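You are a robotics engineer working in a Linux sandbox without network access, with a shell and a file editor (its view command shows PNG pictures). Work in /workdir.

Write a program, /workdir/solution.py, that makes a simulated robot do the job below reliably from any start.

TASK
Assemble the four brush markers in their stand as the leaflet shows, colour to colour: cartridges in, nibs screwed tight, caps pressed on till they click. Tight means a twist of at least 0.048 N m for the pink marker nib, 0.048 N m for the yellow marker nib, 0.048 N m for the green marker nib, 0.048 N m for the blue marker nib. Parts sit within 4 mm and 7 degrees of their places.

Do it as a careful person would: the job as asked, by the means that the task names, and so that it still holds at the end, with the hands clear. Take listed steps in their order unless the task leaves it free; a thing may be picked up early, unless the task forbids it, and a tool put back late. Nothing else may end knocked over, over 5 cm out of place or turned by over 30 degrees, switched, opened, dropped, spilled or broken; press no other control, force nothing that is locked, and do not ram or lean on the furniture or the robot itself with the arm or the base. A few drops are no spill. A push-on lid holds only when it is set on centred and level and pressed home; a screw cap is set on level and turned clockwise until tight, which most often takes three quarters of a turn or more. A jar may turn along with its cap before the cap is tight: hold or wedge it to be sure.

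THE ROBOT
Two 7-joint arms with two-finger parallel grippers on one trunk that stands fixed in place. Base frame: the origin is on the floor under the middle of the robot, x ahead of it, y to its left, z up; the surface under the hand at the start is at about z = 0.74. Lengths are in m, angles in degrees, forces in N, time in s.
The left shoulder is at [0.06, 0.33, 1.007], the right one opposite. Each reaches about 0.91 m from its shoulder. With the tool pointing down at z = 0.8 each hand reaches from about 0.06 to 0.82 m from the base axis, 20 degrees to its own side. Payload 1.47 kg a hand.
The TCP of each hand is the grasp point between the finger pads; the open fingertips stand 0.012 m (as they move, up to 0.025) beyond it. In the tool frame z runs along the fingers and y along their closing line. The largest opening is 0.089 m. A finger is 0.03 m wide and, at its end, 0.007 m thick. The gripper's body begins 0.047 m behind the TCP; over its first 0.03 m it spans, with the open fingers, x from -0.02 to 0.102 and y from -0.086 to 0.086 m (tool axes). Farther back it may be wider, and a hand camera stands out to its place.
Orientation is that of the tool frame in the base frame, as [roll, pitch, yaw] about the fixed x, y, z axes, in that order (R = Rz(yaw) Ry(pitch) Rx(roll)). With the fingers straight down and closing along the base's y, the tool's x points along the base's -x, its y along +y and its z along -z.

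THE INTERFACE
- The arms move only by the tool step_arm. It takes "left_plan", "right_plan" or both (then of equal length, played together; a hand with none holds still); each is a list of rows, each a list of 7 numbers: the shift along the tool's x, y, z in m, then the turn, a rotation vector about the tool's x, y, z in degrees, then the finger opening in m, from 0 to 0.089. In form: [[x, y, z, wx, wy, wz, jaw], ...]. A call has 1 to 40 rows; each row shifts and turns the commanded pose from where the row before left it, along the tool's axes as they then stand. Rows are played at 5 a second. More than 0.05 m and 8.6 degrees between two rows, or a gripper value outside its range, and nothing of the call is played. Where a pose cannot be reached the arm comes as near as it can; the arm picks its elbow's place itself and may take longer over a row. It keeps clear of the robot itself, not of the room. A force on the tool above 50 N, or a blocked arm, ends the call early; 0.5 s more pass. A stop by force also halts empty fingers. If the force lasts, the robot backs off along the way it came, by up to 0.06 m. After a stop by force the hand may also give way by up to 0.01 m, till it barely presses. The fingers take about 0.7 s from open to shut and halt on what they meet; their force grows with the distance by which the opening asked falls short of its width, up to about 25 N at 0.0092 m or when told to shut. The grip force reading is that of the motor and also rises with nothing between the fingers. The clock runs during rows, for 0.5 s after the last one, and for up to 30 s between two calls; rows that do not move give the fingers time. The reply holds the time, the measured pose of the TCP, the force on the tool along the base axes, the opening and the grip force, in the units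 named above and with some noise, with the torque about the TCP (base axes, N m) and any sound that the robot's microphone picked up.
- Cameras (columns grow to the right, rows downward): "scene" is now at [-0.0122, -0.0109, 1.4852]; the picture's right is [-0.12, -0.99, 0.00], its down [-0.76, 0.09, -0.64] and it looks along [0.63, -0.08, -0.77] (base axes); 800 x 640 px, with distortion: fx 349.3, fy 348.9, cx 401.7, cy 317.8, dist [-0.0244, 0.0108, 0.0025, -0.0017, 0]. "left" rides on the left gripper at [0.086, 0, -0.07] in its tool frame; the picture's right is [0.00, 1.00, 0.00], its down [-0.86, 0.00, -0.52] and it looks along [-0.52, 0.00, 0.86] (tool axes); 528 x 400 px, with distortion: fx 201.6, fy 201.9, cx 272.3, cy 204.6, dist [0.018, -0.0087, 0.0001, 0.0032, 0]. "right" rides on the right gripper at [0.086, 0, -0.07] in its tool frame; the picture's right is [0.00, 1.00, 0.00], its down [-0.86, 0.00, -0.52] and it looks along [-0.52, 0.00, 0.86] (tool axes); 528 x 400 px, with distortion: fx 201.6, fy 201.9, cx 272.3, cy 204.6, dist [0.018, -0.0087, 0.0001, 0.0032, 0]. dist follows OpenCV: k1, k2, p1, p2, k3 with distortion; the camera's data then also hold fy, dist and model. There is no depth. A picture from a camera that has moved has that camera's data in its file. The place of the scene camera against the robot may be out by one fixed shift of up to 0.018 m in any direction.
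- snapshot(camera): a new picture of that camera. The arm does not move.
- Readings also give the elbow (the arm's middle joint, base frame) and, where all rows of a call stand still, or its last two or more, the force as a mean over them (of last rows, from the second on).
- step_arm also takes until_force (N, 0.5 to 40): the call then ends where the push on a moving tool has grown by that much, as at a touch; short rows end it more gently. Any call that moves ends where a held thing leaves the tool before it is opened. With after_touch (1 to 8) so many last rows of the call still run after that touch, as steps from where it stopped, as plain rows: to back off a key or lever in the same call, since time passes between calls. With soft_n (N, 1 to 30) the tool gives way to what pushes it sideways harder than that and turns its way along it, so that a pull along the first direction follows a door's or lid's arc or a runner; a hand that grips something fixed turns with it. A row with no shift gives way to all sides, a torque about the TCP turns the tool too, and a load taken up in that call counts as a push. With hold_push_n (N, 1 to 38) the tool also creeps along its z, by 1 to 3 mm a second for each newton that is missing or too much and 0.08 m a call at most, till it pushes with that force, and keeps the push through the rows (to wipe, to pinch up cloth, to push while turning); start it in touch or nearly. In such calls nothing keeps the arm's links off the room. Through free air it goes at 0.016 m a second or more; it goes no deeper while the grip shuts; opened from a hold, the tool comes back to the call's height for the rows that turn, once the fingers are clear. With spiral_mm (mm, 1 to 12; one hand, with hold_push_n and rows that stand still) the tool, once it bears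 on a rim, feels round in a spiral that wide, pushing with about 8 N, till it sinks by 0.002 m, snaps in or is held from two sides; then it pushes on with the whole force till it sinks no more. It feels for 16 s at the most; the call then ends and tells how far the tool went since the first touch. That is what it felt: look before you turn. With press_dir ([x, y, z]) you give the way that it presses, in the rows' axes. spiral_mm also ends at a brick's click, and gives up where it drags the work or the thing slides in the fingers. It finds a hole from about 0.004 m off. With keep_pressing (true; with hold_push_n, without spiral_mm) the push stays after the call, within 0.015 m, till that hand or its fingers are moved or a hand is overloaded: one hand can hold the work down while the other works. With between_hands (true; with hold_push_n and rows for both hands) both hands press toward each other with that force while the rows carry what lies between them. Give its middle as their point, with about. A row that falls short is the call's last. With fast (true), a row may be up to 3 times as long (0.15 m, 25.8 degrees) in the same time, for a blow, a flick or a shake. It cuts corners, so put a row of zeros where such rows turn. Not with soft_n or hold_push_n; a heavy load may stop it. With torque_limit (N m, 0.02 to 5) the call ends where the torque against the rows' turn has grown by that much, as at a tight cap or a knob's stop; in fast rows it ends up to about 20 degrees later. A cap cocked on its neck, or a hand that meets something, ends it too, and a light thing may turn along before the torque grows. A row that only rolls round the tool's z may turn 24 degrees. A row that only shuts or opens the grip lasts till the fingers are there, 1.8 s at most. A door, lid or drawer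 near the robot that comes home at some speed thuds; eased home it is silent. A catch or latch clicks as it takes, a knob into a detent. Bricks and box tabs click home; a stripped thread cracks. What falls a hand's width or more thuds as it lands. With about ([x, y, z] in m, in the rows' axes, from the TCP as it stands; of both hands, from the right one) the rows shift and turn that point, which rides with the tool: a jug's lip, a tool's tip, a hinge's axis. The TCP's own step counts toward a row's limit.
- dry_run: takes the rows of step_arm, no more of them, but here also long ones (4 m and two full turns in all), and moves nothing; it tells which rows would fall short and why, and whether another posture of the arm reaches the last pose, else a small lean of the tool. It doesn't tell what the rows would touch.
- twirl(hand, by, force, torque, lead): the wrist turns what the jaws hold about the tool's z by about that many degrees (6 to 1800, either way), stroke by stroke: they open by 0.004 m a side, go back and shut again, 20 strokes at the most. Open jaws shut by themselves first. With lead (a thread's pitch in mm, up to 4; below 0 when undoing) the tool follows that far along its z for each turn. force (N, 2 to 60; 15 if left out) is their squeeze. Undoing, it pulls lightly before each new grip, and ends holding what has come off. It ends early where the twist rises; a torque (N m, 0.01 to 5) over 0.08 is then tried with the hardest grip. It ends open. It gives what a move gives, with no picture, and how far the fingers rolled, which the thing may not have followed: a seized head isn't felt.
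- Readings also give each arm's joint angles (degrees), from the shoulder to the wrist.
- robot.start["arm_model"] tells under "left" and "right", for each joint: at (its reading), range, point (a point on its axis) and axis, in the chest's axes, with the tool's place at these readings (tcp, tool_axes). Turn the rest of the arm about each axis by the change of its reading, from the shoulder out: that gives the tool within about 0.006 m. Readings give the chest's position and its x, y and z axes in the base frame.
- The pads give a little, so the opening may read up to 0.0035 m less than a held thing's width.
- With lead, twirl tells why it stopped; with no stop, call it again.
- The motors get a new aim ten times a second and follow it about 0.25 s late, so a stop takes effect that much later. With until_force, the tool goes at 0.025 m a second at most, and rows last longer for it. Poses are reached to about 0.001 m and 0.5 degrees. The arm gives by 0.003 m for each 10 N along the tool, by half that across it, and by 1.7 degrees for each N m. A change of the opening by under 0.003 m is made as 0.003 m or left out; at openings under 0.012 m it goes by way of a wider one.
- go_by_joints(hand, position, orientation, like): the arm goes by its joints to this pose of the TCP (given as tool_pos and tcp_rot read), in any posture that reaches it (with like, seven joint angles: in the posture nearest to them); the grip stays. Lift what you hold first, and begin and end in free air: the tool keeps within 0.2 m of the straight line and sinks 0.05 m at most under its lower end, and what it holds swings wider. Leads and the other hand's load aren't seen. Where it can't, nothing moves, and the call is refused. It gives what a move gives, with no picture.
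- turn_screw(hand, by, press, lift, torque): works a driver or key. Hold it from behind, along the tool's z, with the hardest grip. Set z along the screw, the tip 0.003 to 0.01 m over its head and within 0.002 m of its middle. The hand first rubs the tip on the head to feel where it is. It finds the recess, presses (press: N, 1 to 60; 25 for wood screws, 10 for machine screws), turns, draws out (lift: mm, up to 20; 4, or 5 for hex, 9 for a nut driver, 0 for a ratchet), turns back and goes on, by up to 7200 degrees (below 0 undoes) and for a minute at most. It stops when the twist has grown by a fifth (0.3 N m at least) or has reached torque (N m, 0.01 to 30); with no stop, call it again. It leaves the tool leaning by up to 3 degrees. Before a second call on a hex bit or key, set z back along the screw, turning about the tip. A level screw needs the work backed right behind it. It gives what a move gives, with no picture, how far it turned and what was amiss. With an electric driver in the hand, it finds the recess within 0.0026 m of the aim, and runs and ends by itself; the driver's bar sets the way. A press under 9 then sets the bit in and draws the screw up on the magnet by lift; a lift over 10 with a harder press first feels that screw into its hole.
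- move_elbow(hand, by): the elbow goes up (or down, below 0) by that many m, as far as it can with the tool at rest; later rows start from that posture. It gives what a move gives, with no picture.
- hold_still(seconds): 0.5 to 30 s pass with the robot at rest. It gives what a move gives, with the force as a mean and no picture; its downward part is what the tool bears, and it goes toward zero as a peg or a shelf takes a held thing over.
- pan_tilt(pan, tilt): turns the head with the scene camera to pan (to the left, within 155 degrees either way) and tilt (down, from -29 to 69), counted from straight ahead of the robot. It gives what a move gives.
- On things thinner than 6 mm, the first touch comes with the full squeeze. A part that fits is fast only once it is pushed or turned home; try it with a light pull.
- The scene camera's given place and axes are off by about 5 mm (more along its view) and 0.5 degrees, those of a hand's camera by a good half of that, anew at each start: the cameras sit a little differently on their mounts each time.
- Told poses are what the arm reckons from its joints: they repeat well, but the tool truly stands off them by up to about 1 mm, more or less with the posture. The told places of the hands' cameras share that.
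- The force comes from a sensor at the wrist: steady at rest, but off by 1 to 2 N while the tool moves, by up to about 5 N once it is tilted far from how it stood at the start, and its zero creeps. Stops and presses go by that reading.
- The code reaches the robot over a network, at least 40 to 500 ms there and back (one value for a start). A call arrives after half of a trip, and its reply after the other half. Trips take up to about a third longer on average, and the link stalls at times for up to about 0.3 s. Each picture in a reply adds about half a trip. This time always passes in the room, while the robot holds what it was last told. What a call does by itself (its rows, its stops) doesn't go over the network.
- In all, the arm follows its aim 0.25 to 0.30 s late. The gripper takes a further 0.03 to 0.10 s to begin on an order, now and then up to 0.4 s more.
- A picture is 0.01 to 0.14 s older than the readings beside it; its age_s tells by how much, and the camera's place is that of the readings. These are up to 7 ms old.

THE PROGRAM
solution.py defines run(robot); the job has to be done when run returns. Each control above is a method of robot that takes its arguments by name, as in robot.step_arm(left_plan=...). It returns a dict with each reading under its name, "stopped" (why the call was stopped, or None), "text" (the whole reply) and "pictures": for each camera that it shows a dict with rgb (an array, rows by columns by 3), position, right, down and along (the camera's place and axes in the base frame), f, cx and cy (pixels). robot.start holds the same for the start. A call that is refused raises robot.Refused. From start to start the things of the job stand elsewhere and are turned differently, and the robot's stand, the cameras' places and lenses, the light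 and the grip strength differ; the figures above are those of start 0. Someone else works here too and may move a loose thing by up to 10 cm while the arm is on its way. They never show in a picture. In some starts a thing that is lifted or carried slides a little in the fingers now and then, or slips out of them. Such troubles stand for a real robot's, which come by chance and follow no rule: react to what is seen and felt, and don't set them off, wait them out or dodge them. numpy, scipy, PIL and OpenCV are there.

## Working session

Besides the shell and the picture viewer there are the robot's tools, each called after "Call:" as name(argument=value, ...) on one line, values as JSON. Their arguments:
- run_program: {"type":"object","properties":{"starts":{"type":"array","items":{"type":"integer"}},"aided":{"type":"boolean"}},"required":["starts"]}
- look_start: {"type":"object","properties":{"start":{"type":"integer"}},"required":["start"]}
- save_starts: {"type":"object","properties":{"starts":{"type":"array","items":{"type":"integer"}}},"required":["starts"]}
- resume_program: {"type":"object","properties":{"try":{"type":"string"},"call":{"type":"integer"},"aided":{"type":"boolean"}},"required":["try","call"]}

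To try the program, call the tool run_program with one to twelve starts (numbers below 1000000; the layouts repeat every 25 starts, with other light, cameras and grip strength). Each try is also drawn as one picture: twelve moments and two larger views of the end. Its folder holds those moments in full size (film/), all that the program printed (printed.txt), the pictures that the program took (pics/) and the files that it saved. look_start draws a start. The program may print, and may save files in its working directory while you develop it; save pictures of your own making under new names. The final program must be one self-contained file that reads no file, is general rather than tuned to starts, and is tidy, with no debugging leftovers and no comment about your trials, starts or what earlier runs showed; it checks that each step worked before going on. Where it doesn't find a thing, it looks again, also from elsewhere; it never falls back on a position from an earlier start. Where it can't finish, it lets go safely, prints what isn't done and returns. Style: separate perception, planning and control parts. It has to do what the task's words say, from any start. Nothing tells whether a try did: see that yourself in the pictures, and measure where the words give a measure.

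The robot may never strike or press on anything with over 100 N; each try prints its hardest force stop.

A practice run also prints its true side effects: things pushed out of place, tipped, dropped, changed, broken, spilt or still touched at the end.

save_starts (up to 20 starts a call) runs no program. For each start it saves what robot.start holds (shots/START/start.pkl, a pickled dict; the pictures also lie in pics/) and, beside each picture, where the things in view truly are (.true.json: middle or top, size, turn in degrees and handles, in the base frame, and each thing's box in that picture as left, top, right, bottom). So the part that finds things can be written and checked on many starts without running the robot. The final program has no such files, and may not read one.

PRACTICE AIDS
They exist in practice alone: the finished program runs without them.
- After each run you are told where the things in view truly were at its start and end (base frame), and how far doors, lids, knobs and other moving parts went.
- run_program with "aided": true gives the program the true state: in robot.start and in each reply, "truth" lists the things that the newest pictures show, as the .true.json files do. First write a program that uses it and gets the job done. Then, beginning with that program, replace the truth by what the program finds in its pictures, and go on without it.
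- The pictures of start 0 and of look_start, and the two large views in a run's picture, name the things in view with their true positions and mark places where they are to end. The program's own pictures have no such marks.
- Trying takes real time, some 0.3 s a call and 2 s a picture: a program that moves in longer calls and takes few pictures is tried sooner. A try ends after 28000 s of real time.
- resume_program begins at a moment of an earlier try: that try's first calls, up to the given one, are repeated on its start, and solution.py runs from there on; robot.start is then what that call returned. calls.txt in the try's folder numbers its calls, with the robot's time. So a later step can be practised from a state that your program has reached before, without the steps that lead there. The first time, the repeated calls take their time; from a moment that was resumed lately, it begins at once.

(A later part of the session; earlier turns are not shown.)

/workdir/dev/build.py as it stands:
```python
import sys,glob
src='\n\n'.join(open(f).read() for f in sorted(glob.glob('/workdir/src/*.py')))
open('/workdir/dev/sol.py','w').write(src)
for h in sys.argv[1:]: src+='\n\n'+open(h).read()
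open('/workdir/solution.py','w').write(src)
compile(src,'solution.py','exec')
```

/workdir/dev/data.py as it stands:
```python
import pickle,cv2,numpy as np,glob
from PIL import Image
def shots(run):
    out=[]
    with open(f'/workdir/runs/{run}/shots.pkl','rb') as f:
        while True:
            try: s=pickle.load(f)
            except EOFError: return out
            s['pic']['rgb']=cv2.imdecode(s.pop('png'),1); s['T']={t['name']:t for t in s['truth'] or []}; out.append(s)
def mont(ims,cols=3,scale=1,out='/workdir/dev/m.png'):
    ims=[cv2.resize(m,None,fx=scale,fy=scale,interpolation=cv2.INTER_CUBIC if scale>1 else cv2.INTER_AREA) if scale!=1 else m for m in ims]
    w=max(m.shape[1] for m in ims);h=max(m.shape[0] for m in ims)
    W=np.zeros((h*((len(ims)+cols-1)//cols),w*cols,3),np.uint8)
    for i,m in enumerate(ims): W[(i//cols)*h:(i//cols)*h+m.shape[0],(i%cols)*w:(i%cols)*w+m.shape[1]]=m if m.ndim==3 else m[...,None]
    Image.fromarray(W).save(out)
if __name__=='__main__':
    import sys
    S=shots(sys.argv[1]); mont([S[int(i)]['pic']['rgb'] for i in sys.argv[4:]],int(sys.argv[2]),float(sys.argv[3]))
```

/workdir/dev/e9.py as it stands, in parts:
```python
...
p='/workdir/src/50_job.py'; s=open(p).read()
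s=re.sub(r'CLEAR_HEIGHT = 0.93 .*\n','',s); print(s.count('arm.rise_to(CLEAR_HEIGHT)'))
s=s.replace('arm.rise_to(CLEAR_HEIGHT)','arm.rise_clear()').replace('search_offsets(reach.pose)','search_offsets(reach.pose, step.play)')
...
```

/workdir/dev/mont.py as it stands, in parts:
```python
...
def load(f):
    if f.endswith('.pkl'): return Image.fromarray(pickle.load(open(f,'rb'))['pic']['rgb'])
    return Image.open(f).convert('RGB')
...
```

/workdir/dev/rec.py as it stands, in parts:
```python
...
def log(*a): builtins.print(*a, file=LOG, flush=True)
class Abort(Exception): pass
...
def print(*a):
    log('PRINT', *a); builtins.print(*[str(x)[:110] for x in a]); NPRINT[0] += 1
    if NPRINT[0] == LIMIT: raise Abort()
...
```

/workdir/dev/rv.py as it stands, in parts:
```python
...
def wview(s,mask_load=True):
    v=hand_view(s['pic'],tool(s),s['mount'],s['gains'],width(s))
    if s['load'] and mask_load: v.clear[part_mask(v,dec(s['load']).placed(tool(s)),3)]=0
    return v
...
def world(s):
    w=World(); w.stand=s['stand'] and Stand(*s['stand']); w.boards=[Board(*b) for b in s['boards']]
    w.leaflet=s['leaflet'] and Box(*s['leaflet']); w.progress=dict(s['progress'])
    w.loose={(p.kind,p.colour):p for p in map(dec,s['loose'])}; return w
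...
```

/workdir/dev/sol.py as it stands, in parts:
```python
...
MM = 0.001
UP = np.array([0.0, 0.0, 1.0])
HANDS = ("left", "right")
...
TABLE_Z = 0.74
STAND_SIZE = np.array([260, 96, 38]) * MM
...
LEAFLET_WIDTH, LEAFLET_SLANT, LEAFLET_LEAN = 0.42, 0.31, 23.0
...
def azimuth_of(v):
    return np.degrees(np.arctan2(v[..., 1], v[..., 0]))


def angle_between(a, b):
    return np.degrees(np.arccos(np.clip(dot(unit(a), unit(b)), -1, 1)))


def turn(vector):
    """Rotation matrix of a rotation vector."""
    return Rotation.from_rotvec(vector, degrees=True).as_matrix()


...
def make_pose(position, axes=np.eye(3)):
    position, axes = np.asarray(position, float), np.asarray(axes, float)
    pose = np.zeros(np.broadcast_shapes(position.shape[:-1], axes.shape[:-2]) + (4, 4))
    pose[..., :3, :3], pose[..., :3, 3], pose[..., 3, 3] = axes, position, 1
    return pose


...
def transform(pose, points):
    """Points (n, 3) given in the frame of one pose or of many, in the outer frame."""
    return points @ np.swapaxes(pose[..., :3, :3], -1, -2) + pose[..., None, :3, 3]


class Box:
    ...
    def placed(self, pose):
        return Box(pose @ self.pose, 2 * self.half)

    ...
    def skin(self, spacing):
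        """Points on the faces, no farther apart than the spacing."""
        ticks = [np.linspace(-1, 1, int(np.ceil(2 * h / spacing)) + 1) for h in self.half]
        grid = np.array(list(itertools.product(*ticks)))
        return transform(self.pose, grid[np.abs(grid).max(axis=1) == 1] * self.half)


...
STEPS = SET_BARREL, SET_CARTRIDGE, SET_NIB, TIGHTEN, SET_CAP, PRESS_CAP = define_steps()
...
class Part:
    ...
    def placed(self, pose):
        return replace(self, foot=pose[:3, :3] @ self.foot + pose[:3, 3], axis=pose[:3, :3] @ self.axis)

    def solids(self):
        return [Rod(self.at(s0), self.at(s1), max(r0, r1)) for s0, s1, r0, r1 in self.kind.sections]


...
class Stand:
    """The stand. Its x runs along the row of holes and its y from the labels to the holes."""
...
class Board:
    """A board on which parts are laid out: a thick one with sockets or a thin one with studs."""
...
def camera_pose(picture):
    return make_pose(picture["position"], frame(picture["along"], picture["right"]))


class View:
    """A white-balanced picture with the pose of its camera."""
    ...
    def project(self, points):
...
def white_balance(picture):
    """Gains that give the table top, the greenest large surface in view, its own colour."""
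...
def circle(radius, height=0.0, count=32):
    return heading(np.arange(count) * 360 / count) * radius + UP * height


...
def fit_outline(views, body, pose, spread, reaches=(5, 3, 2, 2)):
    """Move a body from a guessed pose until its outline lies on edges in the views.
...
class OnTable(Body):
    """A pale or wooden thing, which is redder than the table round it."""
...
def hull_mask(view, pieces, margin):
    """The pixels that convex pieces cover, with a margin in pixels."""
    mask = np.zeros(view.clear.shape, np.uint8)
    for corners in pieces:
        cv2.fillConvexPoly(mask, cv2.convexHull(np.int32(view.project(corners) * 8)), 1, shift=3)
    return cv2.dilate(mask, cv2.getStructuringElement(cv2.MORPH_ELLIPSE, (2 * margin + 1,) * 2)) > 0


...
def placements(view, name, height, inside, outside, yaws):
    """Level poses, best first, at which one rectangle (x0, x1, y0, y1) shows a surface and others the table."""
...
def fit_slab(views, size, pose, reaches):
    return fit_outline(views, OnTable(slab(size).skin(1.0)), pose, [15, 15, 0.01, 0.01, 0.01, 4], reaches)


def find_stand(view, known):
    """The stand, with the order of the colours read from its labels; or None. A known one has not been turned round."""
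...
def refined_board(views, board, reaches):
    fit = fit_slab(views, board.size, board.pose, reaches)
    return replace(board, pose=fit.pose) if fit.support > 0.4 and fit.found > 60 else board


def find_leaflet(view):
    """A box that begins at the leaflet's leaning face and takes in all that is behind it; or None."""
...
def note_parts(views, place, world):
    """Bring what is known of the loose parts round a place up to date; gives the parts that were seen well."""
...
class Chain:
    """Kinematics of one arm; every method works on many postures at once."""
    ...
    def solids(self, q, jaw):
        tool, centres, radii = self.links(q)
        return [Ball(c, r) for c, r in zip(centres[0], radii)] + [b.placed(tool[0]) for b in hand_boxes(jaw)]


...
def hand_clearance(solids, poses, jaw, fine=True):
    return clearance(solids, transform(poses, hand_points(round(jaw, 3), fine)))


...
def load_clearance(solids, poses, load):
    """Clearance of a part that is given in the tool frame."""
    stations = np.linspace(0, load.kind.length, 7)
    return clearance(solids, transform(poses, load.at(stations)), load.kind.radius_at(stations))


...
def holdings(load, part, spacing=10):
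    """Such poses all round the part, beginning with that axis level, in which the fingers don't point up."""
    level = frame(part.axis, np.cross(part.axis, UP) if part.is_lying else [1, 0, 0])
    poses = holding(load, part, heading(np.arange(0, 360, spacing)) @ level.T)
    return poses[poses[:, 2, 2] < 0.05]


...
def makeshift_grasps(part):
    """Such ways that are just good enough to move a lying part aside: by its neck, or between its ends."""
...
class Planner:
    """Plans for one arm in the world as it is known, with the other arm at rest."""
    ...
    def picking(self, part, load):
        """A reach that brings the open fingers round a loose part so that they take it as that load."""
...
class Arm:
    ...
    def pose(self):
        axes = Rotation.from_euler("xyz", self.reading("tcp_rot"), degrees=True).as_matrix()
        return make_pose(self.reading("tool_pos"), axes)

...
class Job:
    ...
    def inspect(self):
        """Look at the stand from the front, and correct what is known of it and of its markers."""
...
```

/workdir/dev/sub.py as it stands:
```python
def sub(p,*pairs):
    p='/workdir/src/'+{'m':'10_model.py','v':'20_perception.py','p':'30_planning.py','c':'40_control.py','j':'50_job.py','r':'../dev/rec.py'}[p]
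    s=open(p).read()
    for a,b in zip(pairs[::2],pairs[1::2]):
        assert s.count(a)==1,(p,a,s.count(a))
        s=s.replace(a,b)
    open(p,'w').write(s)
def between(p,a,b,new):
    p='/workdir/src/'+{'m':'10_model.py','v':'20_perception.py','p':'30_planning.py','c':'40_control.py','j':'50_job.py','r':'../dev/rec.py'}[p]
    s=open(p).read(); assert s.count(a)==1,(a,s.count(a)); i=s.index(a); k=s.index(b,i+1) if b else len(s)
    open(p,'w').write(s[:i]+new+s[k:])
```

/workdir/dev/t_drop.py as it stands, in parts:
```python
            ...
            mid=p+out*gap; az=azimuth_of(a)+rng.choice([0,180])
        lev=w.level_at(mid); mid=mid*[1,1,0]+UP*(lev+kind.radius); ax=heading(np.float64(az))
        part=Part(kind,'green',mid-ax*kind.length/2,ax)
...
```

```bash
cd /workdir/dev; cat > e5.py <<'E'
from sub import sub, between
sub('j','''        """The earliest step that is still to do, for the marker at which it has failed least; or None."""''',
'''        """The earliest step that is still to do, or None. After two failures the other markers come first."""''',
'(STEPS.index(task[0]), failures[task]), default=None)','(STEPS.index(task[0]), failures[task] // 2), default=None)')
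sub('c','if abs(self.width - width) > 3 * MM:','if abs(self.width - width) > 4 * MM:')
E
python3 e5.py; cat > mkresume.py <<'E'
"""python3 mkresume.py RUN 'text in log' [n]: hook that restores the job's state at the first scene picture after that log line."""
from rv import *
import sys,re,base64
run,text=sys.argv[1:3]
L=open(f'../runs/{run}/log.txt').read().split('\n')
i=next(k for k,l in enumerate(L) if text in l); j=next(k for k in range(i,len(L)) if 'scene survey' in L[k])
shot=int(L[j].split()[1]); call=int(next(re.match(r'  #(\d+)',L[k]) for k in range(j,0,-1) if L[k].startswith('  #')).group(1))
S=shots(run); s=S[shot]; st=pickle.load(open(f'../runs/{run}/start.pkl','rb'))
cams={h:next((x['mount'],x['gains']) for x in S[6:] if x['cam']==h) for h in HANDS}
sc=S[0]; seen=find_stand(View(sc['pic'],camera_pose(sc['pic']),white_balance(sc['pic'])),None)
data=dict(start={k:st[k] for k in('arm_model','chest position','chest axes')},cams=cams,stand=s['stand'],boards=s['boards'],leaflet=s['leaflet'],progress=s['progress'],shift=(S[6]['stand'][0]-seen.pose)[:3,3]*[1,1,0])
open('resume.py','w').write(f'''import base64
DATA = pickle.loads(base64.b64decode({base64.b64encode(pickle.dumps(data))!r}))
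LIMIT = 6
_ci = Chain.__init__
Chain.__init__ = lambda self, start, hand: _ci(self, DATA['start'], hand)
_init3 = Job.__init__
def _job3(self, robot):
    _init3(self, robot); w = self.world
    w.stand = Stand(*DATA['stand']); w.boards = [Board(*b) for b in DATA['boards']]; w.leaflet = Box(*DATA['leaflet']); w.progress = DATA['progress']
    self.scene_shift = DATA['shift']; pickle.dump(DATA['start'], open('start.pkl', 'wb'))
    for a in self.arms: a.mount, a.gains = DATA['cams'][a.hand]; a.parked = True
Job.__init__ = _job3
_sv = Job.survey; FIRST = [1]
def _survey(self):
    _sv(self)
    if FIRST: FIRST.pop(); self.inspect()
Job.survey = _survey
_wk = Job.work; DONE = []
def _work3(self, step, colour):
    _wk(self, step, colour); DONE.append(1); builtins.print('done', step.name, colour)
    if len(DONE) >= {sys.argv[3] if len(sys.argv)>3 else 1}: raise Abort()
Job.work = _work3
''')
print('call',call,'shot',shot,s['progress'])
E
cd ..; python3 dev/build.py; cd dev; python3 mkresume.py 026_start305 'INJECT nib set on green' 1; cd ..; python3 dev/build.py dev/rec.py dev/resume.py; head -3 runs/026_start305/calls.txt; grep -n pan_tilt runs/026_start305/calls.txt | head -8
```

```text
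call 613 shot 80 {'pink': 3, 'yellow': 3, 'green': 2, 'blue': 2}
1 1.5 s go_by_joints
2 3.0 s go_by_joints
3 4.5 s go_by_joints
10:10 14.8 s pan_tilt
98:98 127.3 s pan_tilt
382:382 509.8 s pan_tilt
418:418 564.2 s pan_tilt
613:613 821.3 s pan_tilt
700:700 937.2 s pan_tilt
730:730 978.7 s pan_tilt
760:760 1021.0 s pan_tilt
```

Call:
resume_program(try="026_start305", call=612, aided=true)

```text
start 305: the program ran to its end; ended at 960 s after 101 calls; force stops 0; side effects: none; picture: runs/027_start305/film.png
truly, at the start (base frame, m): marker stand middle [0.509, -0.081, 0.759], turned -89.0 degrees; pink marker barrel middle [0.558, 0.285, 0.785], turned -90.0 degrees; pink ink cartridge middle [0.443, 0.225, 0.775], turned -90.0 degrees; yellow marker barrel middle [0.558, 0.165, 0.785], turned -90.0 degrees; yellow ink cartridge middle [0.443, 0.285, 0.775], turned -90.0 degrees; green marker barrel middle [0.558, 0.345, 0.785], turned -90.0 degrees; green ink cartridge middle [0.443, 0.165, 0.775], turned -90.0 degrees; blue marker barrel middle [0.558, 0.225, 0.785], turned -90.0 degrees; blue ink cartridge middle [0.443, 0.345, 0.775], turned -90.0 degrees; pink marker nib middle [0.593, -0.432, 0.759], turned -156.0 degrees; pink marker cap middle [0.492, -0.302, 0.759], turned 66.0 degrees; yellow marker nib middle [0.617, -0.386, 0.759], turned 161.0 degrees; yellow marker cap middle [0.388, -0.301, 0.759], turned -15.0 degrees; green marker nib middle [0.409, -0.451, 0.759], turned -1.0 degrees; green marker cap middle [0.408, -0.34, 0.759], turned -135.0 degrees; blue marker nib middle [0.636, -0.477, 0.759], turned 146.0 degrees
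truly, at the end (base frame, m): marker stand middle [0.509, -0.081, 0.759], turned -89.0 degrees; pink marker barrel middle [0.515, 0.016, 0.793], turned -129.0 degrees; yellow marker barrel middle [0.516, -0.048, 0.793], turned -120.0 degrees; green marker barrel middle [0.518, -0.113, 0.793], turned -78.0 degrees; green ink cartridge middle [0.518, -0.113, 0.819], turned -91.0 degrees; blue marker barrel middle [0.519, -0.177, 0.793], turned -32.0 degrees; blue ink cartridge middle [0.519, -0.176, 0.819], turned 140.0 degrees; pink marker nib middle [0.515, 0.016, 0.862], turned 151.0 degrees; pink marker cap middle [0.492, -0.302, 0.759], turned -24.0 degrees; yellow marker nib middle [0.516, -0.048, 0.862], turned 161.0 degrees; yellow marker cap middle [0.388, -0.303, 0.759], turned -111.0 degrees; green marker nib middle [0.518, -0.113, 0.862], turned -48.0 degrees; green marker cap middle [0.408, -0.34, 0.759], turned 139.0 degrees; blue marker nib middle [0.635, -0.478, 0.759], turned -119.0 degrees; blue marker cap middle [0.489, -0.413, 0.759], turned 176.0 degrees; nib board middle [0.503, -0.365, 0.748], turned -90.0 degrees
done nib set on green
Not done: pink: nib screwed tight; pink: cap set on; pink: cap pressed home; yellow: nib screwed tight; yellow
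```

```bash
cd /workdir; grep -v "^  #\|   shot" runs/027_start305/log.txt | cut -c1-200 | sed -n 8,30p; grep -A14 "^> pick" runs/027_start305/log.txt | head -16 | cut -c1-150; cd dev; python3 mkresume.py 026_start305 'INJECT cap set on blue' 3; cd ..; python3 dev/build.py dev/rec.py dev/resume.py
```

```text
= steps_seen 2 0.1s
> add_part  nib set on green
> look_for  nib green [413.2 109.9 752.5] False 0
= note_parts [<green nib [426.5 114.7 749.8] tilt 89.9 az -2 err [-0.5 -0.3 -0.2]>] 0.7s
= fetching None 0.2s
= fetching None 0.2s
> make_handy  <green nib [426.5 114.7 749.8] tilt 89.9 az -2 err [-0.5 -0.3 -0.2]>
= clearing <reach cost 7.1 tilt 0 xaz -92 jaw 73 q [ 16  15  15 137  -8  28 -54] th 90 contact 26 foot [-10.  30.  15.]> 0.7s
> pick  left <green nib [426.5 114.7 749.8] tilt 89.9 az -2 err [-0.5 -0.3 -0.2]>
= measure_again <green nib [427.8 115.1 749.8] tilt 89.9 az -2 err [ 0.8  0.1 -0.2]> 0.0s
> lay_down  left
> look_for  nib green [388.   61.1 749.3] False 0
= note_parts [<green nib [387.8  60.  750.2] tilt 89.1 az 11 err [-0.2 -0.   0.2]>] 0.7s
= fetching <reach cost 2.9 tilt 7 xaz 11 jaw 34 q [ 86  20 -46 135  32  40  26] th 82 contact 26 foot [-12.   0.  21.]> 1.3s
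> pick  left <green nib [387.8  60.  750.2] tilt 89.1 az 11 err [-0.2 -0.   0.2]>
= measure_again <green nib [388.1  59.4 750.2] tilt 89.1 az 11 err [ 0.1 -0.6  0.2]> 0.0s
> take_aim  left nib set on
= load err(tool) [-1.4  1.2 -0.5] tilt 0 true 1
= measure_aim [ 516.2 -115.   837.9] 0.0s
> withdraw 
PRINT Not done: pink: nib screwed tight; pink: cap set on; pink: cap pressed home; yellow: nib screwed tight; yellow: cap set on; yellow: cap pressed home; green: nib set on; green: nib screwed tight;
> pick  left <green nib [426.5 114.7 749.8] tilt 89.9 az -2 err [-0.5 -0.3 -0.2]>
  #31  865.2 st l n1 [ 330.   519.3 1029.5] q [-15 -40 -17 142 -10  67  -6] F [0.0, -0.6, 0.7] T [0.06, 0.02, -0.02] w 0.0728   
  #32  867.4 go l n0 [453.  348.5 952.2] q [  0 -18   0 139  -6  53 -32] F [-0.1, -0.5, 0.3] T [0.05, -0.01, -0.03] w 0.0728 dq 0  
  #33  868.9 go l n0 [425.3 105.5 834.7] q [ 18   4  14 136  -2  40 -59] F [-0.1, -0.4, 0.1] T [0.05, -0.01, -0.04] w 0.0728 dq 3  
  #34  872.3 st l n10f [427.4 103.3 790.4] q [ 18  11  13 137  -4  32 -57] F [0.3, -0.3, 0.4] T [0.03, 0.05, -0.03] w 0.0728   
  #35  873.4 st l n2 [427.6 103.4 790.5] q [ 18  11  13 137  -4  32 -57] F [0.3, -0.2, 0.4] T [0.02, 0.04, -0.03] w 0.0728   
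   shot 5 left pick
= measure_again <green nib [427.8 115.1 749.8] tilt 89.9 az -2 err [ 0.8  0.1 -0.2]> 0.0s
  #37  874.6 st l n2f [427.1 105.2 783.6] q [ 18  12  13 137  -6  32 -56] F [0.0, -0.7, 0.6] T [0.09, 0.01, -0.04] w 0.0728   
  #38  875.9 st l n3f [427.4 104.9 772.4] q [ 15  14  16 137  -8  30 -54] F [0.0, -0.4, 0.4] T [0.04, 0.01, -0.03] w 0.0728   
  #39  876.9 st l n2f [427.4 104.3 765.5] q [ 16  15  15 137  -9  28 -54] F [-0.5, -0.2, 0.3] T [0.02, -0.07, -0.03] w 0.0728   
  #40  878.0 st l n2 [427.3 104.1 765.4] q [ 16  15  15 137  -9  28 -54] F [-0.4, -0.5, 0.5] T [0.05, -0.06, -0.04] w 0.0728   
  #41  879.6 st l n1 [427.5 104.  765.5] q [ 16  15  15 137  -9  28 -54] F [-0.7, -0.1, 3.1] T [0.07, 0.03, -0.04] w 0.0589   
  #42  880.6 st l n2 [427.5 104.  765.5] q [ 16  15  15 137  -9  28 -54] F [-0.6, -0.2, 3.0] T [0.06, 0.02, -0.04] w 0.0589   
  #43  881.9 st l n3 [427.5 104.  784.9] q [ 15  12  16 137  -7  31 -55] F [-0.1, -0.4, 0.0] T [0.04, -0.01, -0.04] w 0.0589   
--
call 1184 shot 139 {'pink': 5, 'yellow': 5, 'green': 2, 'blue': 4}
```

```bash
cd /workdir/dev; python3 mkresume.py 026_start305 'INJECT cap set on blue' 30; cd ..; python3 dev/build.py dev/rec.py dev/resume.py
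```

```text
call 1184 shot 139 {'pink': 5, 'yellow': 5, 'green': 2, 'blue': 4}
```

Call:
resume_program(try="026_start305", call=1183, aided=true)

```text
start 305: the program ran to its end; ended at 2232 s after 386 calls; force stops 0; side effects: none; picture: runs/028_start305/film.png
truly, at the start (base frame, m): marker stand middle [0.509, -0.081, 0.759], turned -89.0 degrees; pink marker barrel middle [0.558, 0.285, 0.785], turned -90.0 degrees; pink ink cartridge middle [0.443, 0.225, 0.775], turned -90.0 degrees; yellow marker barrel middle [0.558, 0.165, 0.785], turned -90.0 degrees; yellow ink cartridge middle [0.443, 0.285, 0.775], turned -90.0 degrees; green marker barrel middle [0.558, 0.345, 0.785], turned -90.0 degrees; green ink cartridge middle [0.443, 0.165, 0.775], turned -90.0 degrees; blue marker barrel middle [0.558, 0.225, 0.785], turned -90.0 degrees; blue ink cartridge middle [0.443, 0.345, 0.775], turned -90.0 degrees; pink marker nib middle [0.593, -0.432, 0.759], turned -156.0 degrees; pink marker cap middle [0.492, -0.302, 0.759], turned 66.0 degrees; yellow marker nib middle [0.617, -0.386, 0.759], turned 161.0 degrees; yellow marker cap middle [0.388, -0.301, 0.759], turned -15.0 degrees; green marker nib middle [0.409, -0.451, 0.759], turned -1.0 degrees; green marker cap middle [0.408, -0.34, 0.759], turned -135.0 degrees; blue marker nib middle [0.636, -0.477, 0.759], turned 146.0 degrees
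truly, at the end (base frame, m): marker stand middle [0.509, -0.081, 0.759], turned -89.0 degrees; pink marker barrel middle [0.515, 0.015, 0.793], turned -132.0 degrees; yellow marker barrel middle [0.516, -0.048, 0.793], turned -120.0 degrees; green marker barrel middle [0.518, -0.113, 0.793], turned -79.0 degrees; blue marker barrel middle [0.519, -0.177, 0.793], turned -33.0 degrees; pink marker nib middle [0.515, 0.015, 0.858], turned 148.0 degrees; pink marker cap middle [0.515, 0.015, 0.876], turned 158.0 degrees; yellow marker nib middle [0.516, -0.048, 0.858], turned 161.0 degrees; yellow marker cap middle [0.516, -0.048, 0.876], turned 150.0 degrees; green marker nib middle [0.518, -0.113, 0.858], turned -63.0 degrees; green marker cap middle [0.518, -0.113, 0.876], turned -89.0 degrees; blue marker nib middle [0.519, -0.177, 0.858], turned -90.0 degrees; blue marker cap middle [0.672, -0.121, 0.75], turned -164.0 degrees; nib board middle [0.503, -0.365, 0.748], turned -90.0 degrees; barrel board middle [0.503, 0.255, 0.75], turned -90.0 degrees
done nib set on green
done nib screwed tight green
done cap set on green
Setback at 'cap set on', blue: there is no way to take the blue cap.
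Setback at 'cap set on', blue: there is no way to take the blue cap.
Setback at 'cap set on', blue: there is no way to take the blue cap.
Setback at 'cap set on', blue: there is no way to take the blue cap.
Setback at 'cap set on', blue: there is no way to take the blue cap.
Setback at 'cap set on', blue: there is no way to take the blue cap.
Not done: pink: cap pressed home; yellow: cap pressed home; green: cap pressed home; blue: cap set on; blue: c
```

```bash
cd /workdir/dev; cat > t_leaf.py <<'E'
from rv import *
run='028_start305'; S=shots(run); st=pickle.load(open(f'../runs/{run}/start.pkl','rb')); ch={h:Chain(st,h) for h in HANDS}
s=[x for x in S if x['tag']=='look_for'][-1]; i=[k for k,x in enumerate(S) if x is s][0]
V=[wview(S[i-1]),wview(s)]; w=world(s); part=note_parts(V,np.array([.672,-.121,.75]),w)[0]
print(part.middle,azimuth_of(part.axis),'leaflet gap',load_clearance([w.leaflet],np.eye(4)[None],part), azimuth_of(w.leaflet.pose[:3,1]))
park={h:Planner(ch[h],ch[h].zero,w,[]).park(1 if h=='left' else -1).posture for h in HANDS}
P=Planner(ch['right'],park['right'],w,ch['left'].solids(park['left'],.089))
for cost,load in makeshift_grasps(part):
    poses=holdings(load,part,15)
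    g=hand_clearance(P.ground,poses,load.width)*1000; t=np.array([hand_clearance(P.things,poses,load.width+j) for j in (.007,.014)]).max(0)*1000
    lf=hand_clearance([w.leaflet],poses,load.width+.01)*1000
    print(cost,load.middle*1000,load.axis,[(int(angle_between(p[:3,2],-UP)*np.sign(p[0,2])),round(a,1),round(b,1),round(c,1)) for p,a,b,c in zip(poses,g,t,lf) if a>.8], bool(P.picking(part,load)))
# leaflet fit drawn
v=V[0]; im=np.clip(v.rgb,0,255).astype(np.uint8).copy()
L=w.leaflet; z=-L.half[2]+.1
for u in v.project(transform(L.pose,np.array([[-L.half[0],y,z] for y in np.linspace(-.21,.21,40)]))): cv2.circle(im,tuple(u.round().astype(int)),1,(255,0,0),-1)
mont([im],1,2)
E
python3 t_leaf.py | sed 's/np.float64//g'
```

```text
[ 0.67 -0.12  0.75] 106.12280907011679 leaflet gap [-0.] 89.93094243101868
5.5 [ 0.    0.   17.62] [0 1 0] [(15, (1.1), (-11.4), (-11.5)), (-1, (4.8), (-12.5), (-12.7)), (-15, (1.1), (-23.1), (-23.1))] False
5.5 [ 0.    0.   17.62] [ 0 -1  0] [(-1, (4.8), (-53.1), (-53.1)), (-15, (1.1), (-79.6), (-79.6)), (15, (1.1), (-22.6), (-22.6))] False
6.5 [-10.25   0.    17.62] [0 1 0] [(-1, (4.8), (-3.5), (-3.7)), (-15, (3.7), (-13.3), (-13.3)), (-30, (3.0), (-48.5), (-48.5)), (-45, (2.8), (-87.7), (-87.7)), (-60, (3.0), (-121.1), (-121.1)), (-75, (3.7), (-124.6), (-124.6))] False
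6.5 [-10.25   0.    17.62] [ 0 -1  0] [(-1, (4.8), (-62.2), (-62.2)), (60, (3.0), (-9.5), (-4.0)), (45, (2.8), (-9.9), (-10.0)), (30, (3.0), (-15.2), (-15.2)), (15, (3.7), (-30.3), (-30.3))] False
6.5 [10.25  0.   17.62] [0 1 0] [(15, (3.7), (-19.1), (-19.2)), (-1, (4.8), (-21.6), (-21.8))] False
6.5 [10.25  0.   17.62] [ 0 -1  0] [(-1, (4.8), (-44.1), (-44.1)), (-15, (3.7), (-69.8), (-69.8)), (-30, (3.0), (-93.9), (-93.9))] False
```

View /workdir/dev/m.png

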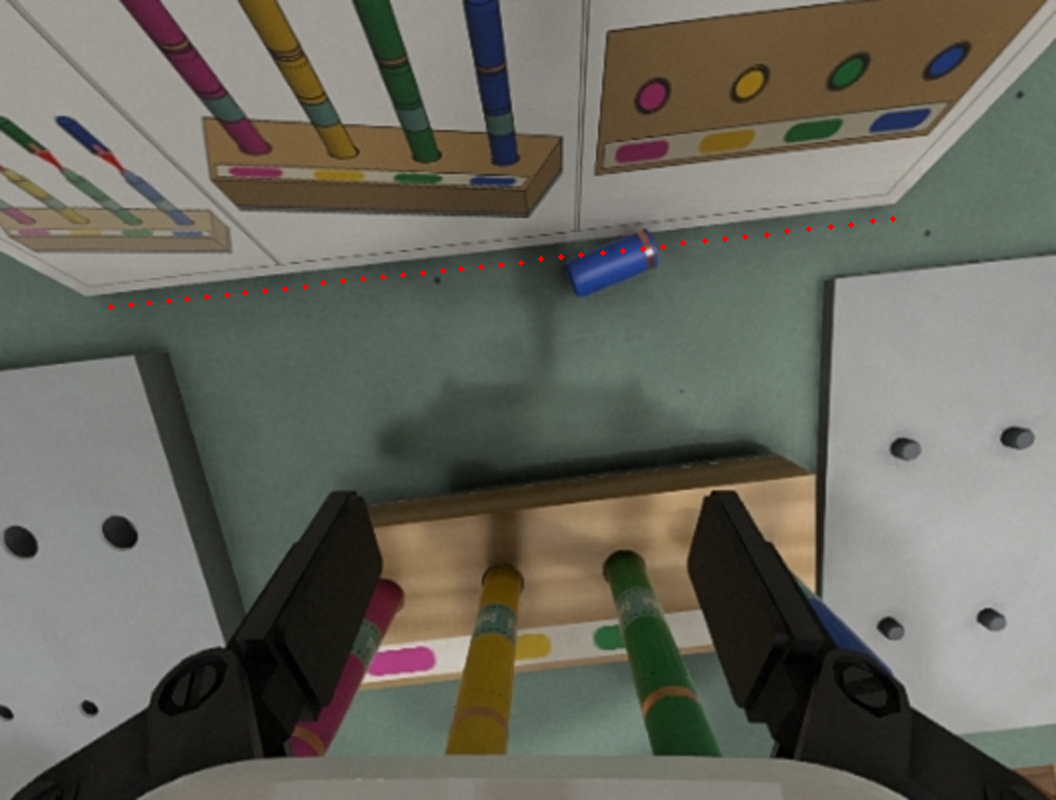

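```bash
cd /workdir/dev; grep -n -i "leaflet" ../src/*.py | cut -c1-160; cat > e6.py <<'E'
from sub import sub, between
sub('m','''def slab(size):''','''@dataclass(eq=False)
class Leaflet:
    """The leaflet, which stands on the table and leans back."""
    pose: np.ndarray    # of the middle of its lower edge, with x to the back

    @staticmethod
    def face(lowest=0.0):
        """The corners of its face in its own frame, from so far up its slope."""
        corners = [(0, side * LEAFLET_WIDTH / 2, z) for side in (-1, 1) for z in (lowest, LEAFLET_SLANT)]
        return corners @ turn([0, LEAFLET_LEAN, 0]).T

    def solid(self):
        """A box that takes in all that is behind its face."""
        box = Box.between([0, -LEAFLET_WIDTH / 2, -0.1], [0.25, LEAFLET_WIDTH / 2, LEAFLET_SLANT])
        return box.placed(self.pose @ make_pose(np.zeros(3), turn([0, LEAFLET_LEAN, 0])))


def slab(size):''','    leaflet: Box = None','    leaflet: Leaflet = None','([self.leaflet] if self.leaflet else [])','([self.leaflet.solid()] if self.leaflet else [])')
between('v','def find_leaflet(view):','''    patch = np.array([(x, y, 0) for x in (-25''','''def find_leaflet(view):
    y = LEAFLET_WIDTH / 2
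    rim = [(-0.02, -0.004, -y, y), (0, 0.05, y + 0.01, y + 0.05), (0, 0.05, -y - 0.05, -y - 0.01)]
    for rough in placements(view, "pale", TABLE_Z, (0.004, 0.03, -y, y), rim, np.arange(-40, 41, 4)):
        fit = fit_on_table([view], Leaflet.face(), rough, (6, 4, 2, 2))
        if fit.support > 0.25:
            return Leaflet(fit.pose)
    return None


def blank_out_fixtures(view, world):
    """Take the leaflet's prints, the labels and the markers in the stand out of a view's colours."""
    prints = hull_mask(view, [transform(world.leaflet.pose, Leaflet.face(13 * MM))] if world.leaflet else [], 2)
''')
sub('v','''def fit_slab(views, size, pose, reaches):
    return fit_outline(views, OnTable(slab(size).skin(1.0)), pose, [15, 15, 0.01, 0.01, 0.01, 4], reaches)
''','''def fit_on_table(views, corners, pose, reaches):
    return fit_outline(views, OnTable(corners), pose, [15, 15, 0.01, 0.01, 0.01, 4], reaches)


def refined(views, thing, reaches=(6, 4, 2, 2)):
    """A board or the leaflet as the views show it; as it was if they show too little of it."""
    fit = fit_on_table(views, thing.corners(), thing.pose, reaches)
    return replace(thing, pose=fit.pose) if fit.support > 0.4 and fit.found > 60 else thing
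''','''def refined_board(views, board, reaches):
    fit = fit_slab(views, board.size, board.pose, reaches)
    return replace(board, pose=fit.pose) if fit.support > 0.4 and fit.found > 60 else board


''','','refined_board([view], Board(rough, True), (6, 4, 2, 2))','refined([view], Board(rough, True))',
'refined_board([view], Board(raised, False), (6, 4, 2, 2))','refined([view], Board(raised, False))',
'''    world.boards = [refined_board(views, board, (10, 6, 3, 2)) for board in world.boards]
''','''    world.boards = [refined(views, board, (10, 6, 3, 2)) for board in world.boards]
    world.leaflet = world.leaflet and refined(views, world.leaflet, (14, 8, 3, 2))
''','fit_slab([view], STAND_SIZE, rough,','fit_on_table([view], Stand.corners(), rough,','fit_slab(views, STAND_SIZE, stand.pose,','fit_on_table(views, Stand.corners(), stand.pose,',
'Leaflet.face(), rough','Leaflet.corners(), rough','Leaflet.face(13','Leaflet.corners(13')
sub('m','def face(lowest=0.0):\n        """The corners of its face in its own frame','def corners(lowest=0.0):\n        """Those of its face in its own frame',
'''    def solid(self):
        return slab(STAND_SIZE).placed(self.pose)
''','''    @staticmethod
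    def corners():
        return slab(STAND_SIZE).skin(1.0)

    def solid(self):
        return slab(STAND_SIZE).placed(self.pose)
''','''    def solid(self):
        return slab(self.size).placed(self.pose)
''','''    def corners(self):
        return slab(self.size).skin(1.0)

    def solid(self):
        return slab(self.size).placed(self.pose)
''')
sub('r',"leaflet=j.world.leaflet and (j.world.leaflet.pose, 2 * j.world.leaflet.half))","leaflet=j.world.leaflet and (j.world.leaflet.solid().pose, 2 * j.world.leaflet.solid().half))")
E
python3 e6.py; python3 - <<'E'
s=open('rv.py').read()
s=s.replace("w.leaflet=s['leaflet'] and Box(*s['leaflet'])","w.leaflet=s['leaflet'] and Leaflet(s['leaflet'][0]@np.linalg.inv(Leaflet(np.eye(4)).solid().pose))")
open('rv.py','w').write(s)
s=open('mkresume.py').read()
s=s.replace("w.leaflet = Box(*DATA['leaflet'])","w.leaflet = Leaflet(DATA['leaflet'][0] @ np.linalg.inv(Leaflet(np.eye(4)).solid().pose))")
open('mkresume.py','w').write(s)
E
cd ..; python3 dev/build.py; cd dev; cat > t_leaf2.py <<'E'
from rv import *
import sys
for run in sys.argv[1:]:
    S=shots(run); out=[]; T=[t for s in S for n,t in s['T'].items() if 'leaflet' in n]
    w=world(S[6]); sc=S[0]; f=find_leaflet(View(sc['pic'],camera_pose(sc['pic']),white_balance(sc['pic'])))
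    for i,s in enumerate(S[:-1]):
        if s['tag']=='look_for' and S[i+1]['tag']=='look_for' and S[i-1]['tag']!='look_for':
            new=refined([wview(s),wview(S[i+1])],w.leaflet,(14,8,3,2))
            if new is not w.leaflet: out.append([*(new.pose[:2,3]*1000),azimuth_of(new.pose[:3,0])])
            w.leaflet=new
    out=np.array(out).reshape(-1,3); L=world(S[6]).leaflet
    print(run,T and (T[0]['centre'],T[0]['yaw']),'scene',L.pose[:2,3]*1000,round(azimuth_of(L.pose[:3,0]),1),len(out),*((out.min(0),out.max(0)) if len(out) else ()))
E
python3 t_leaf2.py $(ls ../runs | grep ^024) 026_start305 028_start305; sed -i 's/\[w.leaflet\]/[w.leaflet.solid()]/g; s/L=w.leaflet;/L=w.leaflet.solid();/; s/w.leaflet.pose\[:3,1\]/w.leaflet.pose[:3,1]/' t_leaf.py;  python3 t_leaf.py | sed 's/np.float64//g' | cut -c1-150
```

```text
../src/10_model.py:39:LEAFLET_WIDTH, LEAFLET_SLANT, LEAFLET_LEAN = 0.42, 0.31, 23.0
../src/10_model.py:206:    """A step of the leaflet. Heights count from the floor of the stand's hole to the foot of the part."""
../src/10_model.py:329:    leaflet: Box = None
../src/10_model.py:371:        return solids + ([self.leaflet] if self.leaflet else [])
../src/20_perception.py:572:def find_leaflet(view):
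../src/20_perception.py:573:    """A box that begins at the leaflet's leaning face and takes in all that is behind it; or None."""
../src/20_perception.py:574:    y, lean = LEAFLET_WIDTH / 2, make_pose(np.zeros(3), turn([0, LEAFLET_LEAN, 0]))
../src/20_perception.py:575:    face = transform(lean, np.array([(0, side * y, z) for side in (-1, 1) for z in (0, LEAFLET_SLANT)]))
../src/20_perception.py:580:            return Box.between([0, -y, -0.1], [0.25, y, LEAFLET_SLANT]).placed(fit.pose @ lean)
../src/20_perception.py:585:    """Take the leaflet's prints, the labels and the markers in the stand out of a view's colours."""
../src/20_perception.py:586:    leaflet, face = world.leaflet, [[-1, side, height] for side in (-1, 1) for height in (-0.45, 1)]
../src/20_perception.py:587:    prints = hull_mask(view, [transform(leaflet.pose, leaflet.half * face)] if leaflet else [], 2)
../src/20_perception.py:626:        world.leaflet = find_leaflet(view) or world.leaflet
024_start100 ([0.84, -0.081, 0.873], -88.0) scene [745.1  -79.91] 2.0 4 [743.69 -91.35   1.39] [747.5  -74.67   1.91]
024_start102 ([0.839, -0.024, 0.873], -89.0) scene [741.76 -27.96] 0.1 3 [743.66 -27.61   0.33] [745.24 -14.47   0.79]
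024_start105 [] scene [687.16 -42.67] -0.2 4 [686.46 -61.81   0.15] [690.43 -49.88   0.26]
024_start106 [] scene [689.55  38.93] 0.0 6 [689.55  25.31   0.05] [691.16  47.47   0.86]
024_start111 [] scene [827.24  32.19] -0.9 6 [836.41  27.17   0.18] [838.71  38.91   0.43]
024_start113 [] scene [734.26  41.35] 0.0 6 [737.75  38.92  -0.17] [739.42  54.68   0.05]
024_start116 [] scene [ 737.75 -115.15] 0.2 4 [ 740.9  -112.21    0.85] [ 741.77 -101.56    1.19]
024_start117 ([0.935, -0.024, 0.873], -91.0) scene [835.03 -18.21] -0.4 7 [840.83 -30.34  -1.2 ] [842.37 -10.69  -0.84]
024_start118 ([0.883, 0.045, 0.873], -90.0) scene [782.37  46.65] 0.1 5 [788.    42.02  -0.02] [790.29  50.69   0.24]
024_start119 [] scene [738.78  27.63] 0.3 4 [740.51  30.14   0.14] [742.79  45.55   0.31]
024_start120 [] scene [742.63 -20.85] -0.7 7 [744.44 -21.77  -1.64] [748.7  -11.24  -1.3 ]
024_start122 ([0.835, 0.026, 0.873], -91.0) scene [738.9   30.21] -1.3 5 [739.13  27.13  -1.13] [741.75  30.74  -1.03]
026_start305 ([0.783, -0.055, 0.873], -90.0) scene [680.29 -59.3 ] -0.1 11 [686.47 -58.88  -0.2 ] [687.89 -35.49   0.47]
028_start305 ([0.783, -0.055, 0.873], -90.0) scene [679.83 -59.03] -0.0 6 [685.66 -52.26  -0.07] [686.91 -50.48   0.07]
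[ 0.67 -0.12  0.75] 105.8417801328568 leaflet gap [0.] 90.02540086470222
5.5 [ 0.    0.   17.62] [0 1 0] [(15, (1.1), (-4.7), (-4.8)), (0, (4.8), (-5.8), (-6.0)), (-15, (1.1), (-16.3), (-16.3))] False
5.5 [ 0.    0.   17.62] [ 0 -1  0] [(0, (4.8), (-46.7), (-46.7)), (-15, (1.1), (-73.1), (-73.1)), (15, (1.1), (-16.0), (-16.0))] False
6.5 [-10.25   0.    17.62] [0 1 0] [(0, (4.8), (3.3), (3.1)), (-15, (3.7), (-6.5), (-6.5)), (-30, (3.0), (-41.7), (-41.7)), (-45, (2.8), (-81.0), (-81
6.5 [-10.25   0.    17.62] [ 0 -1  0] [(0, (4.8), (-55.7), (-55.7)), (60, (3.0), (-9.0), (2.7)), (45, (2.8), (-3.5), (-3.3)), (30, (3.0), (-8.4), (-8.
6.5 [10.25  0.   17.62] [0 1 0] [(15, (3.7), (-12.4), (-12.5)), (0, (4.8), (-14.9), (-15.1))] False
6.5 [10.25  0.   17.62] [ 0 -1  0] [(0, (4.8), (-37.6), (-37.6)), (-15, (3.7), (-63.3), (-63.3)), (-30, (3.0), (-87.4), (-87.4))] False
```

```bash
cd /workdir/dev; cat > e7.py <<'E'
from sub import sub, between
between('v','def fit_on_table(','def find_stand(','''def fit_on_table(views, corners, pose, reaches, spread=(15, 15)):
    return fit_outline(views, OnTable(corners), pose, [*spread, 0.01, 0.01, 0.01, 4], reaches)


def refined(views, thing, reaches=(6, 4, 2, 2), spread=(15, 15)):
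    """A board or the leaflet as the views show it; as it was if they show too little of it."""
    fit = fit_on_table(views, thing.corners(), thing.pose, reaches, spread)
    return replace(thing, pose=fit.pose) if fit.support > 0.4 and fit.found > 60 else thing


''')
sub('v','refined(views, world.leaflet, (14, 8, 3, 2))','refined(views, world.leaflet, (14, 8, 3, 2), spread=(15, 0.01))')
E
python3 e7.py; cd ..; python3 dev/build.py; cd dev; sed -i 's/(14,8,3,2))/(14,8,3,2),(15,.01))/' t_leaf2.py;  python3 t_leaf2.py $(ls ../runs | grep ^024) 026_start305 028_start305; python3 t_leaf.py | sed 's/np.float64//g' | awk '{print substr($0,1,100), $NF}'
```

```text
024_start100 ([0.84, -0.081, 0.873], -88.0) scene [745.1  -79.91] 2.0 3 [743.53 -79.96   1.34] [745.19 -79.9    1.92]
024_start102 ([0.839, -0.024, 0.873], -89.0) scene [741.76 -27.96] 0.1 3 [743.85 -27.99   0.3 ] [745.36 -27.95   0.78]
024_start105 [] scene [687.16 -42.67] -0.2 2 [690.01 -42.68   0.13] [690.35 -42.64   0.25]
024_start106 [] scene [689.55  38.93] 0.0 4 [689.52  38.91   0.05] [690.9   38.93   0.36]
024_start111 [] scene [827.24  32.19] -0.9 6 [836.36  32.02   0.19] [839.18  32.03   0.44]
024_start113 [] scene [734.26  41.35] 0.0 6 [737.79  41.35  -0.17] [739.27  41.37   0.03]
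024_start116 [] scene [ 737.75 -115.15] 0.2 4 [ 740.89 -115.17    0.84] [ 741.89 -115.15    1.14]
024_start117 ([0.935, -0.024, 0.873], -91.0) scene [835.03 -18.21] -0.4 6 [840.73 -18.27  -1.14] [842.39 -18.23  -0.85]
024_start118 ([0.883, 0.045, 0.873], -90.0) scene [782.37  46.65] 0.1 5 [787.87  46.66  -0.03] [790.89  46.68   0.22]
024_start119 [] scene [738.78  27.63] 0.3 5 [740.42  27.63   0.14] [743.07  27.64   0.65]
024_start120 [] scene [742.63 -20.85] -0.7 6 [744.39 -20.94  -1.58] [748.44 -20.85  -1.29]
024_start122 ([0.835, 0.026, 0.873], -91.0) scene [738.9   30.21] -1.3 5 [739.15  30.14  -1.15] [742.37  30.21  -1.03]
026_start305 ([0.783, -0.055, 0.873], -90.0) scene [680.29 -59.3 ] -0.1 11 [686.42 -59.33  -0.19] [687.88 -59.32   0.47]
028_start305 ([0.783, -0.055, 0.873], -90.0) scene [679.83 -59.03] -0.0 6 [685.65 -59.04  -0.05] [686.9  -59.03   0.08]
[ 0.67 -0.12  0.75] 105.8417801328568 leaflet gap [0.] 90.03030479868053 90.03030479868053
5.5 [ 0.    0.   17.62] [0 1 0] [(15, (1.1), (-4.7), (-4.8)), (0, (4.8), (-5.8), (-6.0)), (-15, (1.1 False
5.5 [ 0.    0.   17.62] [ 0 -1  0] [(0, (4.8), (-46.7), (-46.7)), (-15, (1.1), (-73.1), (-73.1)), (1 False
6.5 [-10.25   0.    17.62] [0 1 0] [(0, (4.8), (3.3), (3.1)), (-15, (3.7), (-6.5), (-6.5)), (-30, (3 True
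6.5 [-10.25   0.    17.62] [ 0 -1  0] [(0, (4.8), (-55.7), (-55.7)), (60, (3.0), (-9.0), (2.7)), (45 False
6.5 [10.25  0.   17.62] [0 1 0] [(15, (3.7), (-12.4), (-12.5)), (0, (4.8), (-14.9), (-15.1))] False False
6.5 [10.25  0.   17.62] [ 0 -1  0] [(0, (4.8), (-37.6), (-37.6)), (-15, (3.7), (-63.4), (-63.4)), (- False
```

```bash
cd /workdir/dev; python3 mkresume.py 028_start305 "no way to take the blue cap" 1; cd ..; python3 dev/build.py dev/rec.py dev/resume.py; head -2 runs/028_start305/calls.txt;  grep pan_tilt runs/028_start305/calls.txt | tail -7
```

```text
call 276 shot 25 {'pink': 5, 'yellow': 5, 'green': 5, 'blue': 4}
1 1.5 s go_by_joints
2 3.0 s go_by_joints
817 1101.2 s pan_tilt
1184 1693.3 s pan_tilt
1459 2082.1 s pan_tilt
1482 2115.5 s pan_tilt
1504 2145.8 s pan_tilt
1526 2176.4 s pan_tilt
1548 2205.3 s pan_tilt
```

Call:
resume_program(try="028_start305", call=1458, aided=true)

```text
start 305: the program ran to its end; ended at 2154 s after 58 calls; force stops 0; side effects: none; picture: runs/029_start305/film.png
truly, at the start (base frame, m): marker stand middle [0.509, -0.081, 0.759], turned -89.0 degrees; pink marker barrel middle [0.558, 0.285, 0.785], turned -90.0 degrees; pink ink cartridge middle [0.443, 0.225, 0.775], turned -90.0 degrees; yellow marker barrel middle [0.558, 0.165, 0.785], turned -90.0 degrees; yellow ink cartridge middle [0.443, 0.285, 0.775], turned -90.0 degrees; green marker barrel middle [0.558, 0.345, 0.785], turned -90.0 degrees; green ink cartridge middle [0.443, 0.165, 0.775], turned -90.0 degrees; blue marker barrel middle [0.558, 0.225, 0.785], turned -90.0 degrees; blue ink cartridge middle [0.443, 0.345, 0.775], turned -90.0 degrees; pink marker nib middle [0.593, -0.432, 0.759], turned -156.0 degrees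; pink marker cap middle [0.492, -0.302, 0.759], turned 66.0 degrees; yellow marker nib middle [0.617, -0.386, 0.759], turned 161.0 degrees; yellow marker cap middle [0.388, -0.301, 0.759], turned -15.0 degrees; green marker nib middle [0.409, -0.451, 0.759], turned -1.0 degrees; green marker cap middle [0.408, -0.34, 0.759], turned -135.0 degrees; blue marker nib middle [0.636, -0.477, 0.759], turned 146.0 degrees
truly, at the end (base frame, m): marker stand middle [0.509, -0.081, 0.759], turned -89.0 degrees; pink marker barrel middle [0.515, 0.015, 0.793], turned -132.0 degrees; yellow marker barrel middle [0.516, -0.048, 0.793], turned -120.0 degrees; green marker barrel middle [0.518, -0.113, 0.793], turned -79.0 degrees; blue marker barrel middle [0.519, -0.177, 0.793], turned -32.0 degrees; pink marker nib middle [0.515, 0.015, 0.858], turned 148.0 degrees; pink marker cap middle [0.515, 0.015, 0.876], turned 158.0 degrees; yellow marker nib middle [0.516, -0.048, 0.858], turned 161.0 degrees; yellow marker cap middle [0.516, -0.048, 0.876], turned 150.0 degrees; green marker nib middle [0.518, -0.113, 0.858], turned -63.0 degrees; green marker cap middle [0.518, -0.113, 0.876], turned -89.0 degrees; blue marker nib middle [0.519, -0.177, 0.858], turned -90.0 degrees; blue marker cap middle [0.519, -0.177, 0.876], turned -168.0 degrees; nib board middle [0.503, -0.365, 0.748], turned -90.0 degrees; barrel board middle [0.503, 0.255, 0.75], turned -90.0 degrees
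done cap set on blue
Not done: pink: cap pressed home; yellow: cap pressed home; green: cap pressed home; blue: cap set on; blue: c
```

```bash
cd /workdir/dev; python3 mkresume.py 026_start317 "INJECT cartridge in pink" 1; cd ..; python3 dev/build.py dev/rec.py dev/resume.py
```

```text
call 314 shot 40 {'pink': 1, 'yellow': 1, 'green': 1, 'blue': 1}
```

Call:
resume_program(try="026_start317", call=313, aided=true)

```text
start 317: the program ran to its end; ended at 717 s after 150 calls; force stops 0; side effects: none; picture: runs/030_start317/film.png
truly, at the start (base frame, m): marker stand middle [0.637, -0.031, 0.759], turned -98.0 degrees; pink marker barrel middle [0.708, 0.335, 0.785], turned -90.0 degrees; pink ink cartridge middle [0.593, 0.275, 0.775], turned -90.0 degrees; yellow marker barrel middle [0.708, 0.215, 0.785], turned -90.0 degrees; yellow ink cartridge middle [0.593, 0.335, 0.775], turned -90.0 degrees; green marker barrel middle [0.708, 0.395, 0.785], turned -90.0 degrees; green ink cartridge middle [0.593, 0.215, 0.775], turned -90.0 degrees; blue marker barrel middle [0.708, 0.275, 0.785], turned -90.0 degrees; blue ink cartridge middle [0.593, 0.395, 0.775], turned -90.0 degrees; pink marker nib middle [0.733, -0.301, 0.759], turned 30.0 degrees; pink marker cap middle [0.642, -0.273, 0.759], turned -1.0 degrees; yellow marker nib middle [0.537, -0.299, 0.759], turned -126.0 degrees; yellow marker cap middle [0.651, -0.343, 0.759], turned 36.0 degrees; green marker nib middle [0.748, -0.513, 0.749], turned -50.0 degrees; green marker cap middle [0.748, -0.351, 0.759], turned -24.0 degrees; blue marker nib middle [0.581, -0.402, 0.759], turned 45.0 degrees
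truly, at the end (base frame, m): marker stand middle [0.637, -0.031, 0.759], turned -98.0 degrees; pink marker barrel middle [0.658, 0.063, 0.793], turned -115.0 degrees; pink ink cartridge middle [0.658, 0.063, 0.819], turned -127.0 degrees; yellow marker barrel middle [0.649, -0.001, 0.793], turned -115.0 degrees; yellow ink cartridge middle [0.593, 0.335, 0.775], turned -90.0 degrees; green marker barrel middle [0.64, -0.064, 0.793], turned -140.0 degrees; green ink cartridge middle [0.593, 0.215, 0.775], turned -90.0 degrees; blue marker barrel middle [0.631, -0.127, 0.793], turned 127.0 degrees; blue ink cartridge middle [0.593, 0.395, 0.775], turned -90.0 degrees; pink marker nib middle [0.733, -0.301, 0.759], turned 30.0 degrees; pink marker cap middle [0.642, -0.273, 0.759], turned -1.0 degrees; yellow marker nib middle [0.537, -0.299, 0.759], turned -126.0 degrees; yellow marker cap middle [0.651, -0.343, 0.759], turned 36.0 degrees; green marker nib middle [0.748, -0.513, 0.749], turned -50.0 degrees; green marker cap middle [0.748, -0.351, 0.759], turned -24.0 degrees; blue marker nib middle [0.581, -0.402, 0.759], turned 45.0 degrees
Setback at 'cartridge in', pink: the pink cartridge has slid in the fingers.
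done cartridge in pink
Not done: pink: cartridge in; pink: nib set on; pink: nib screwed tight; pink: cap set on; pink: cap pressed h
```

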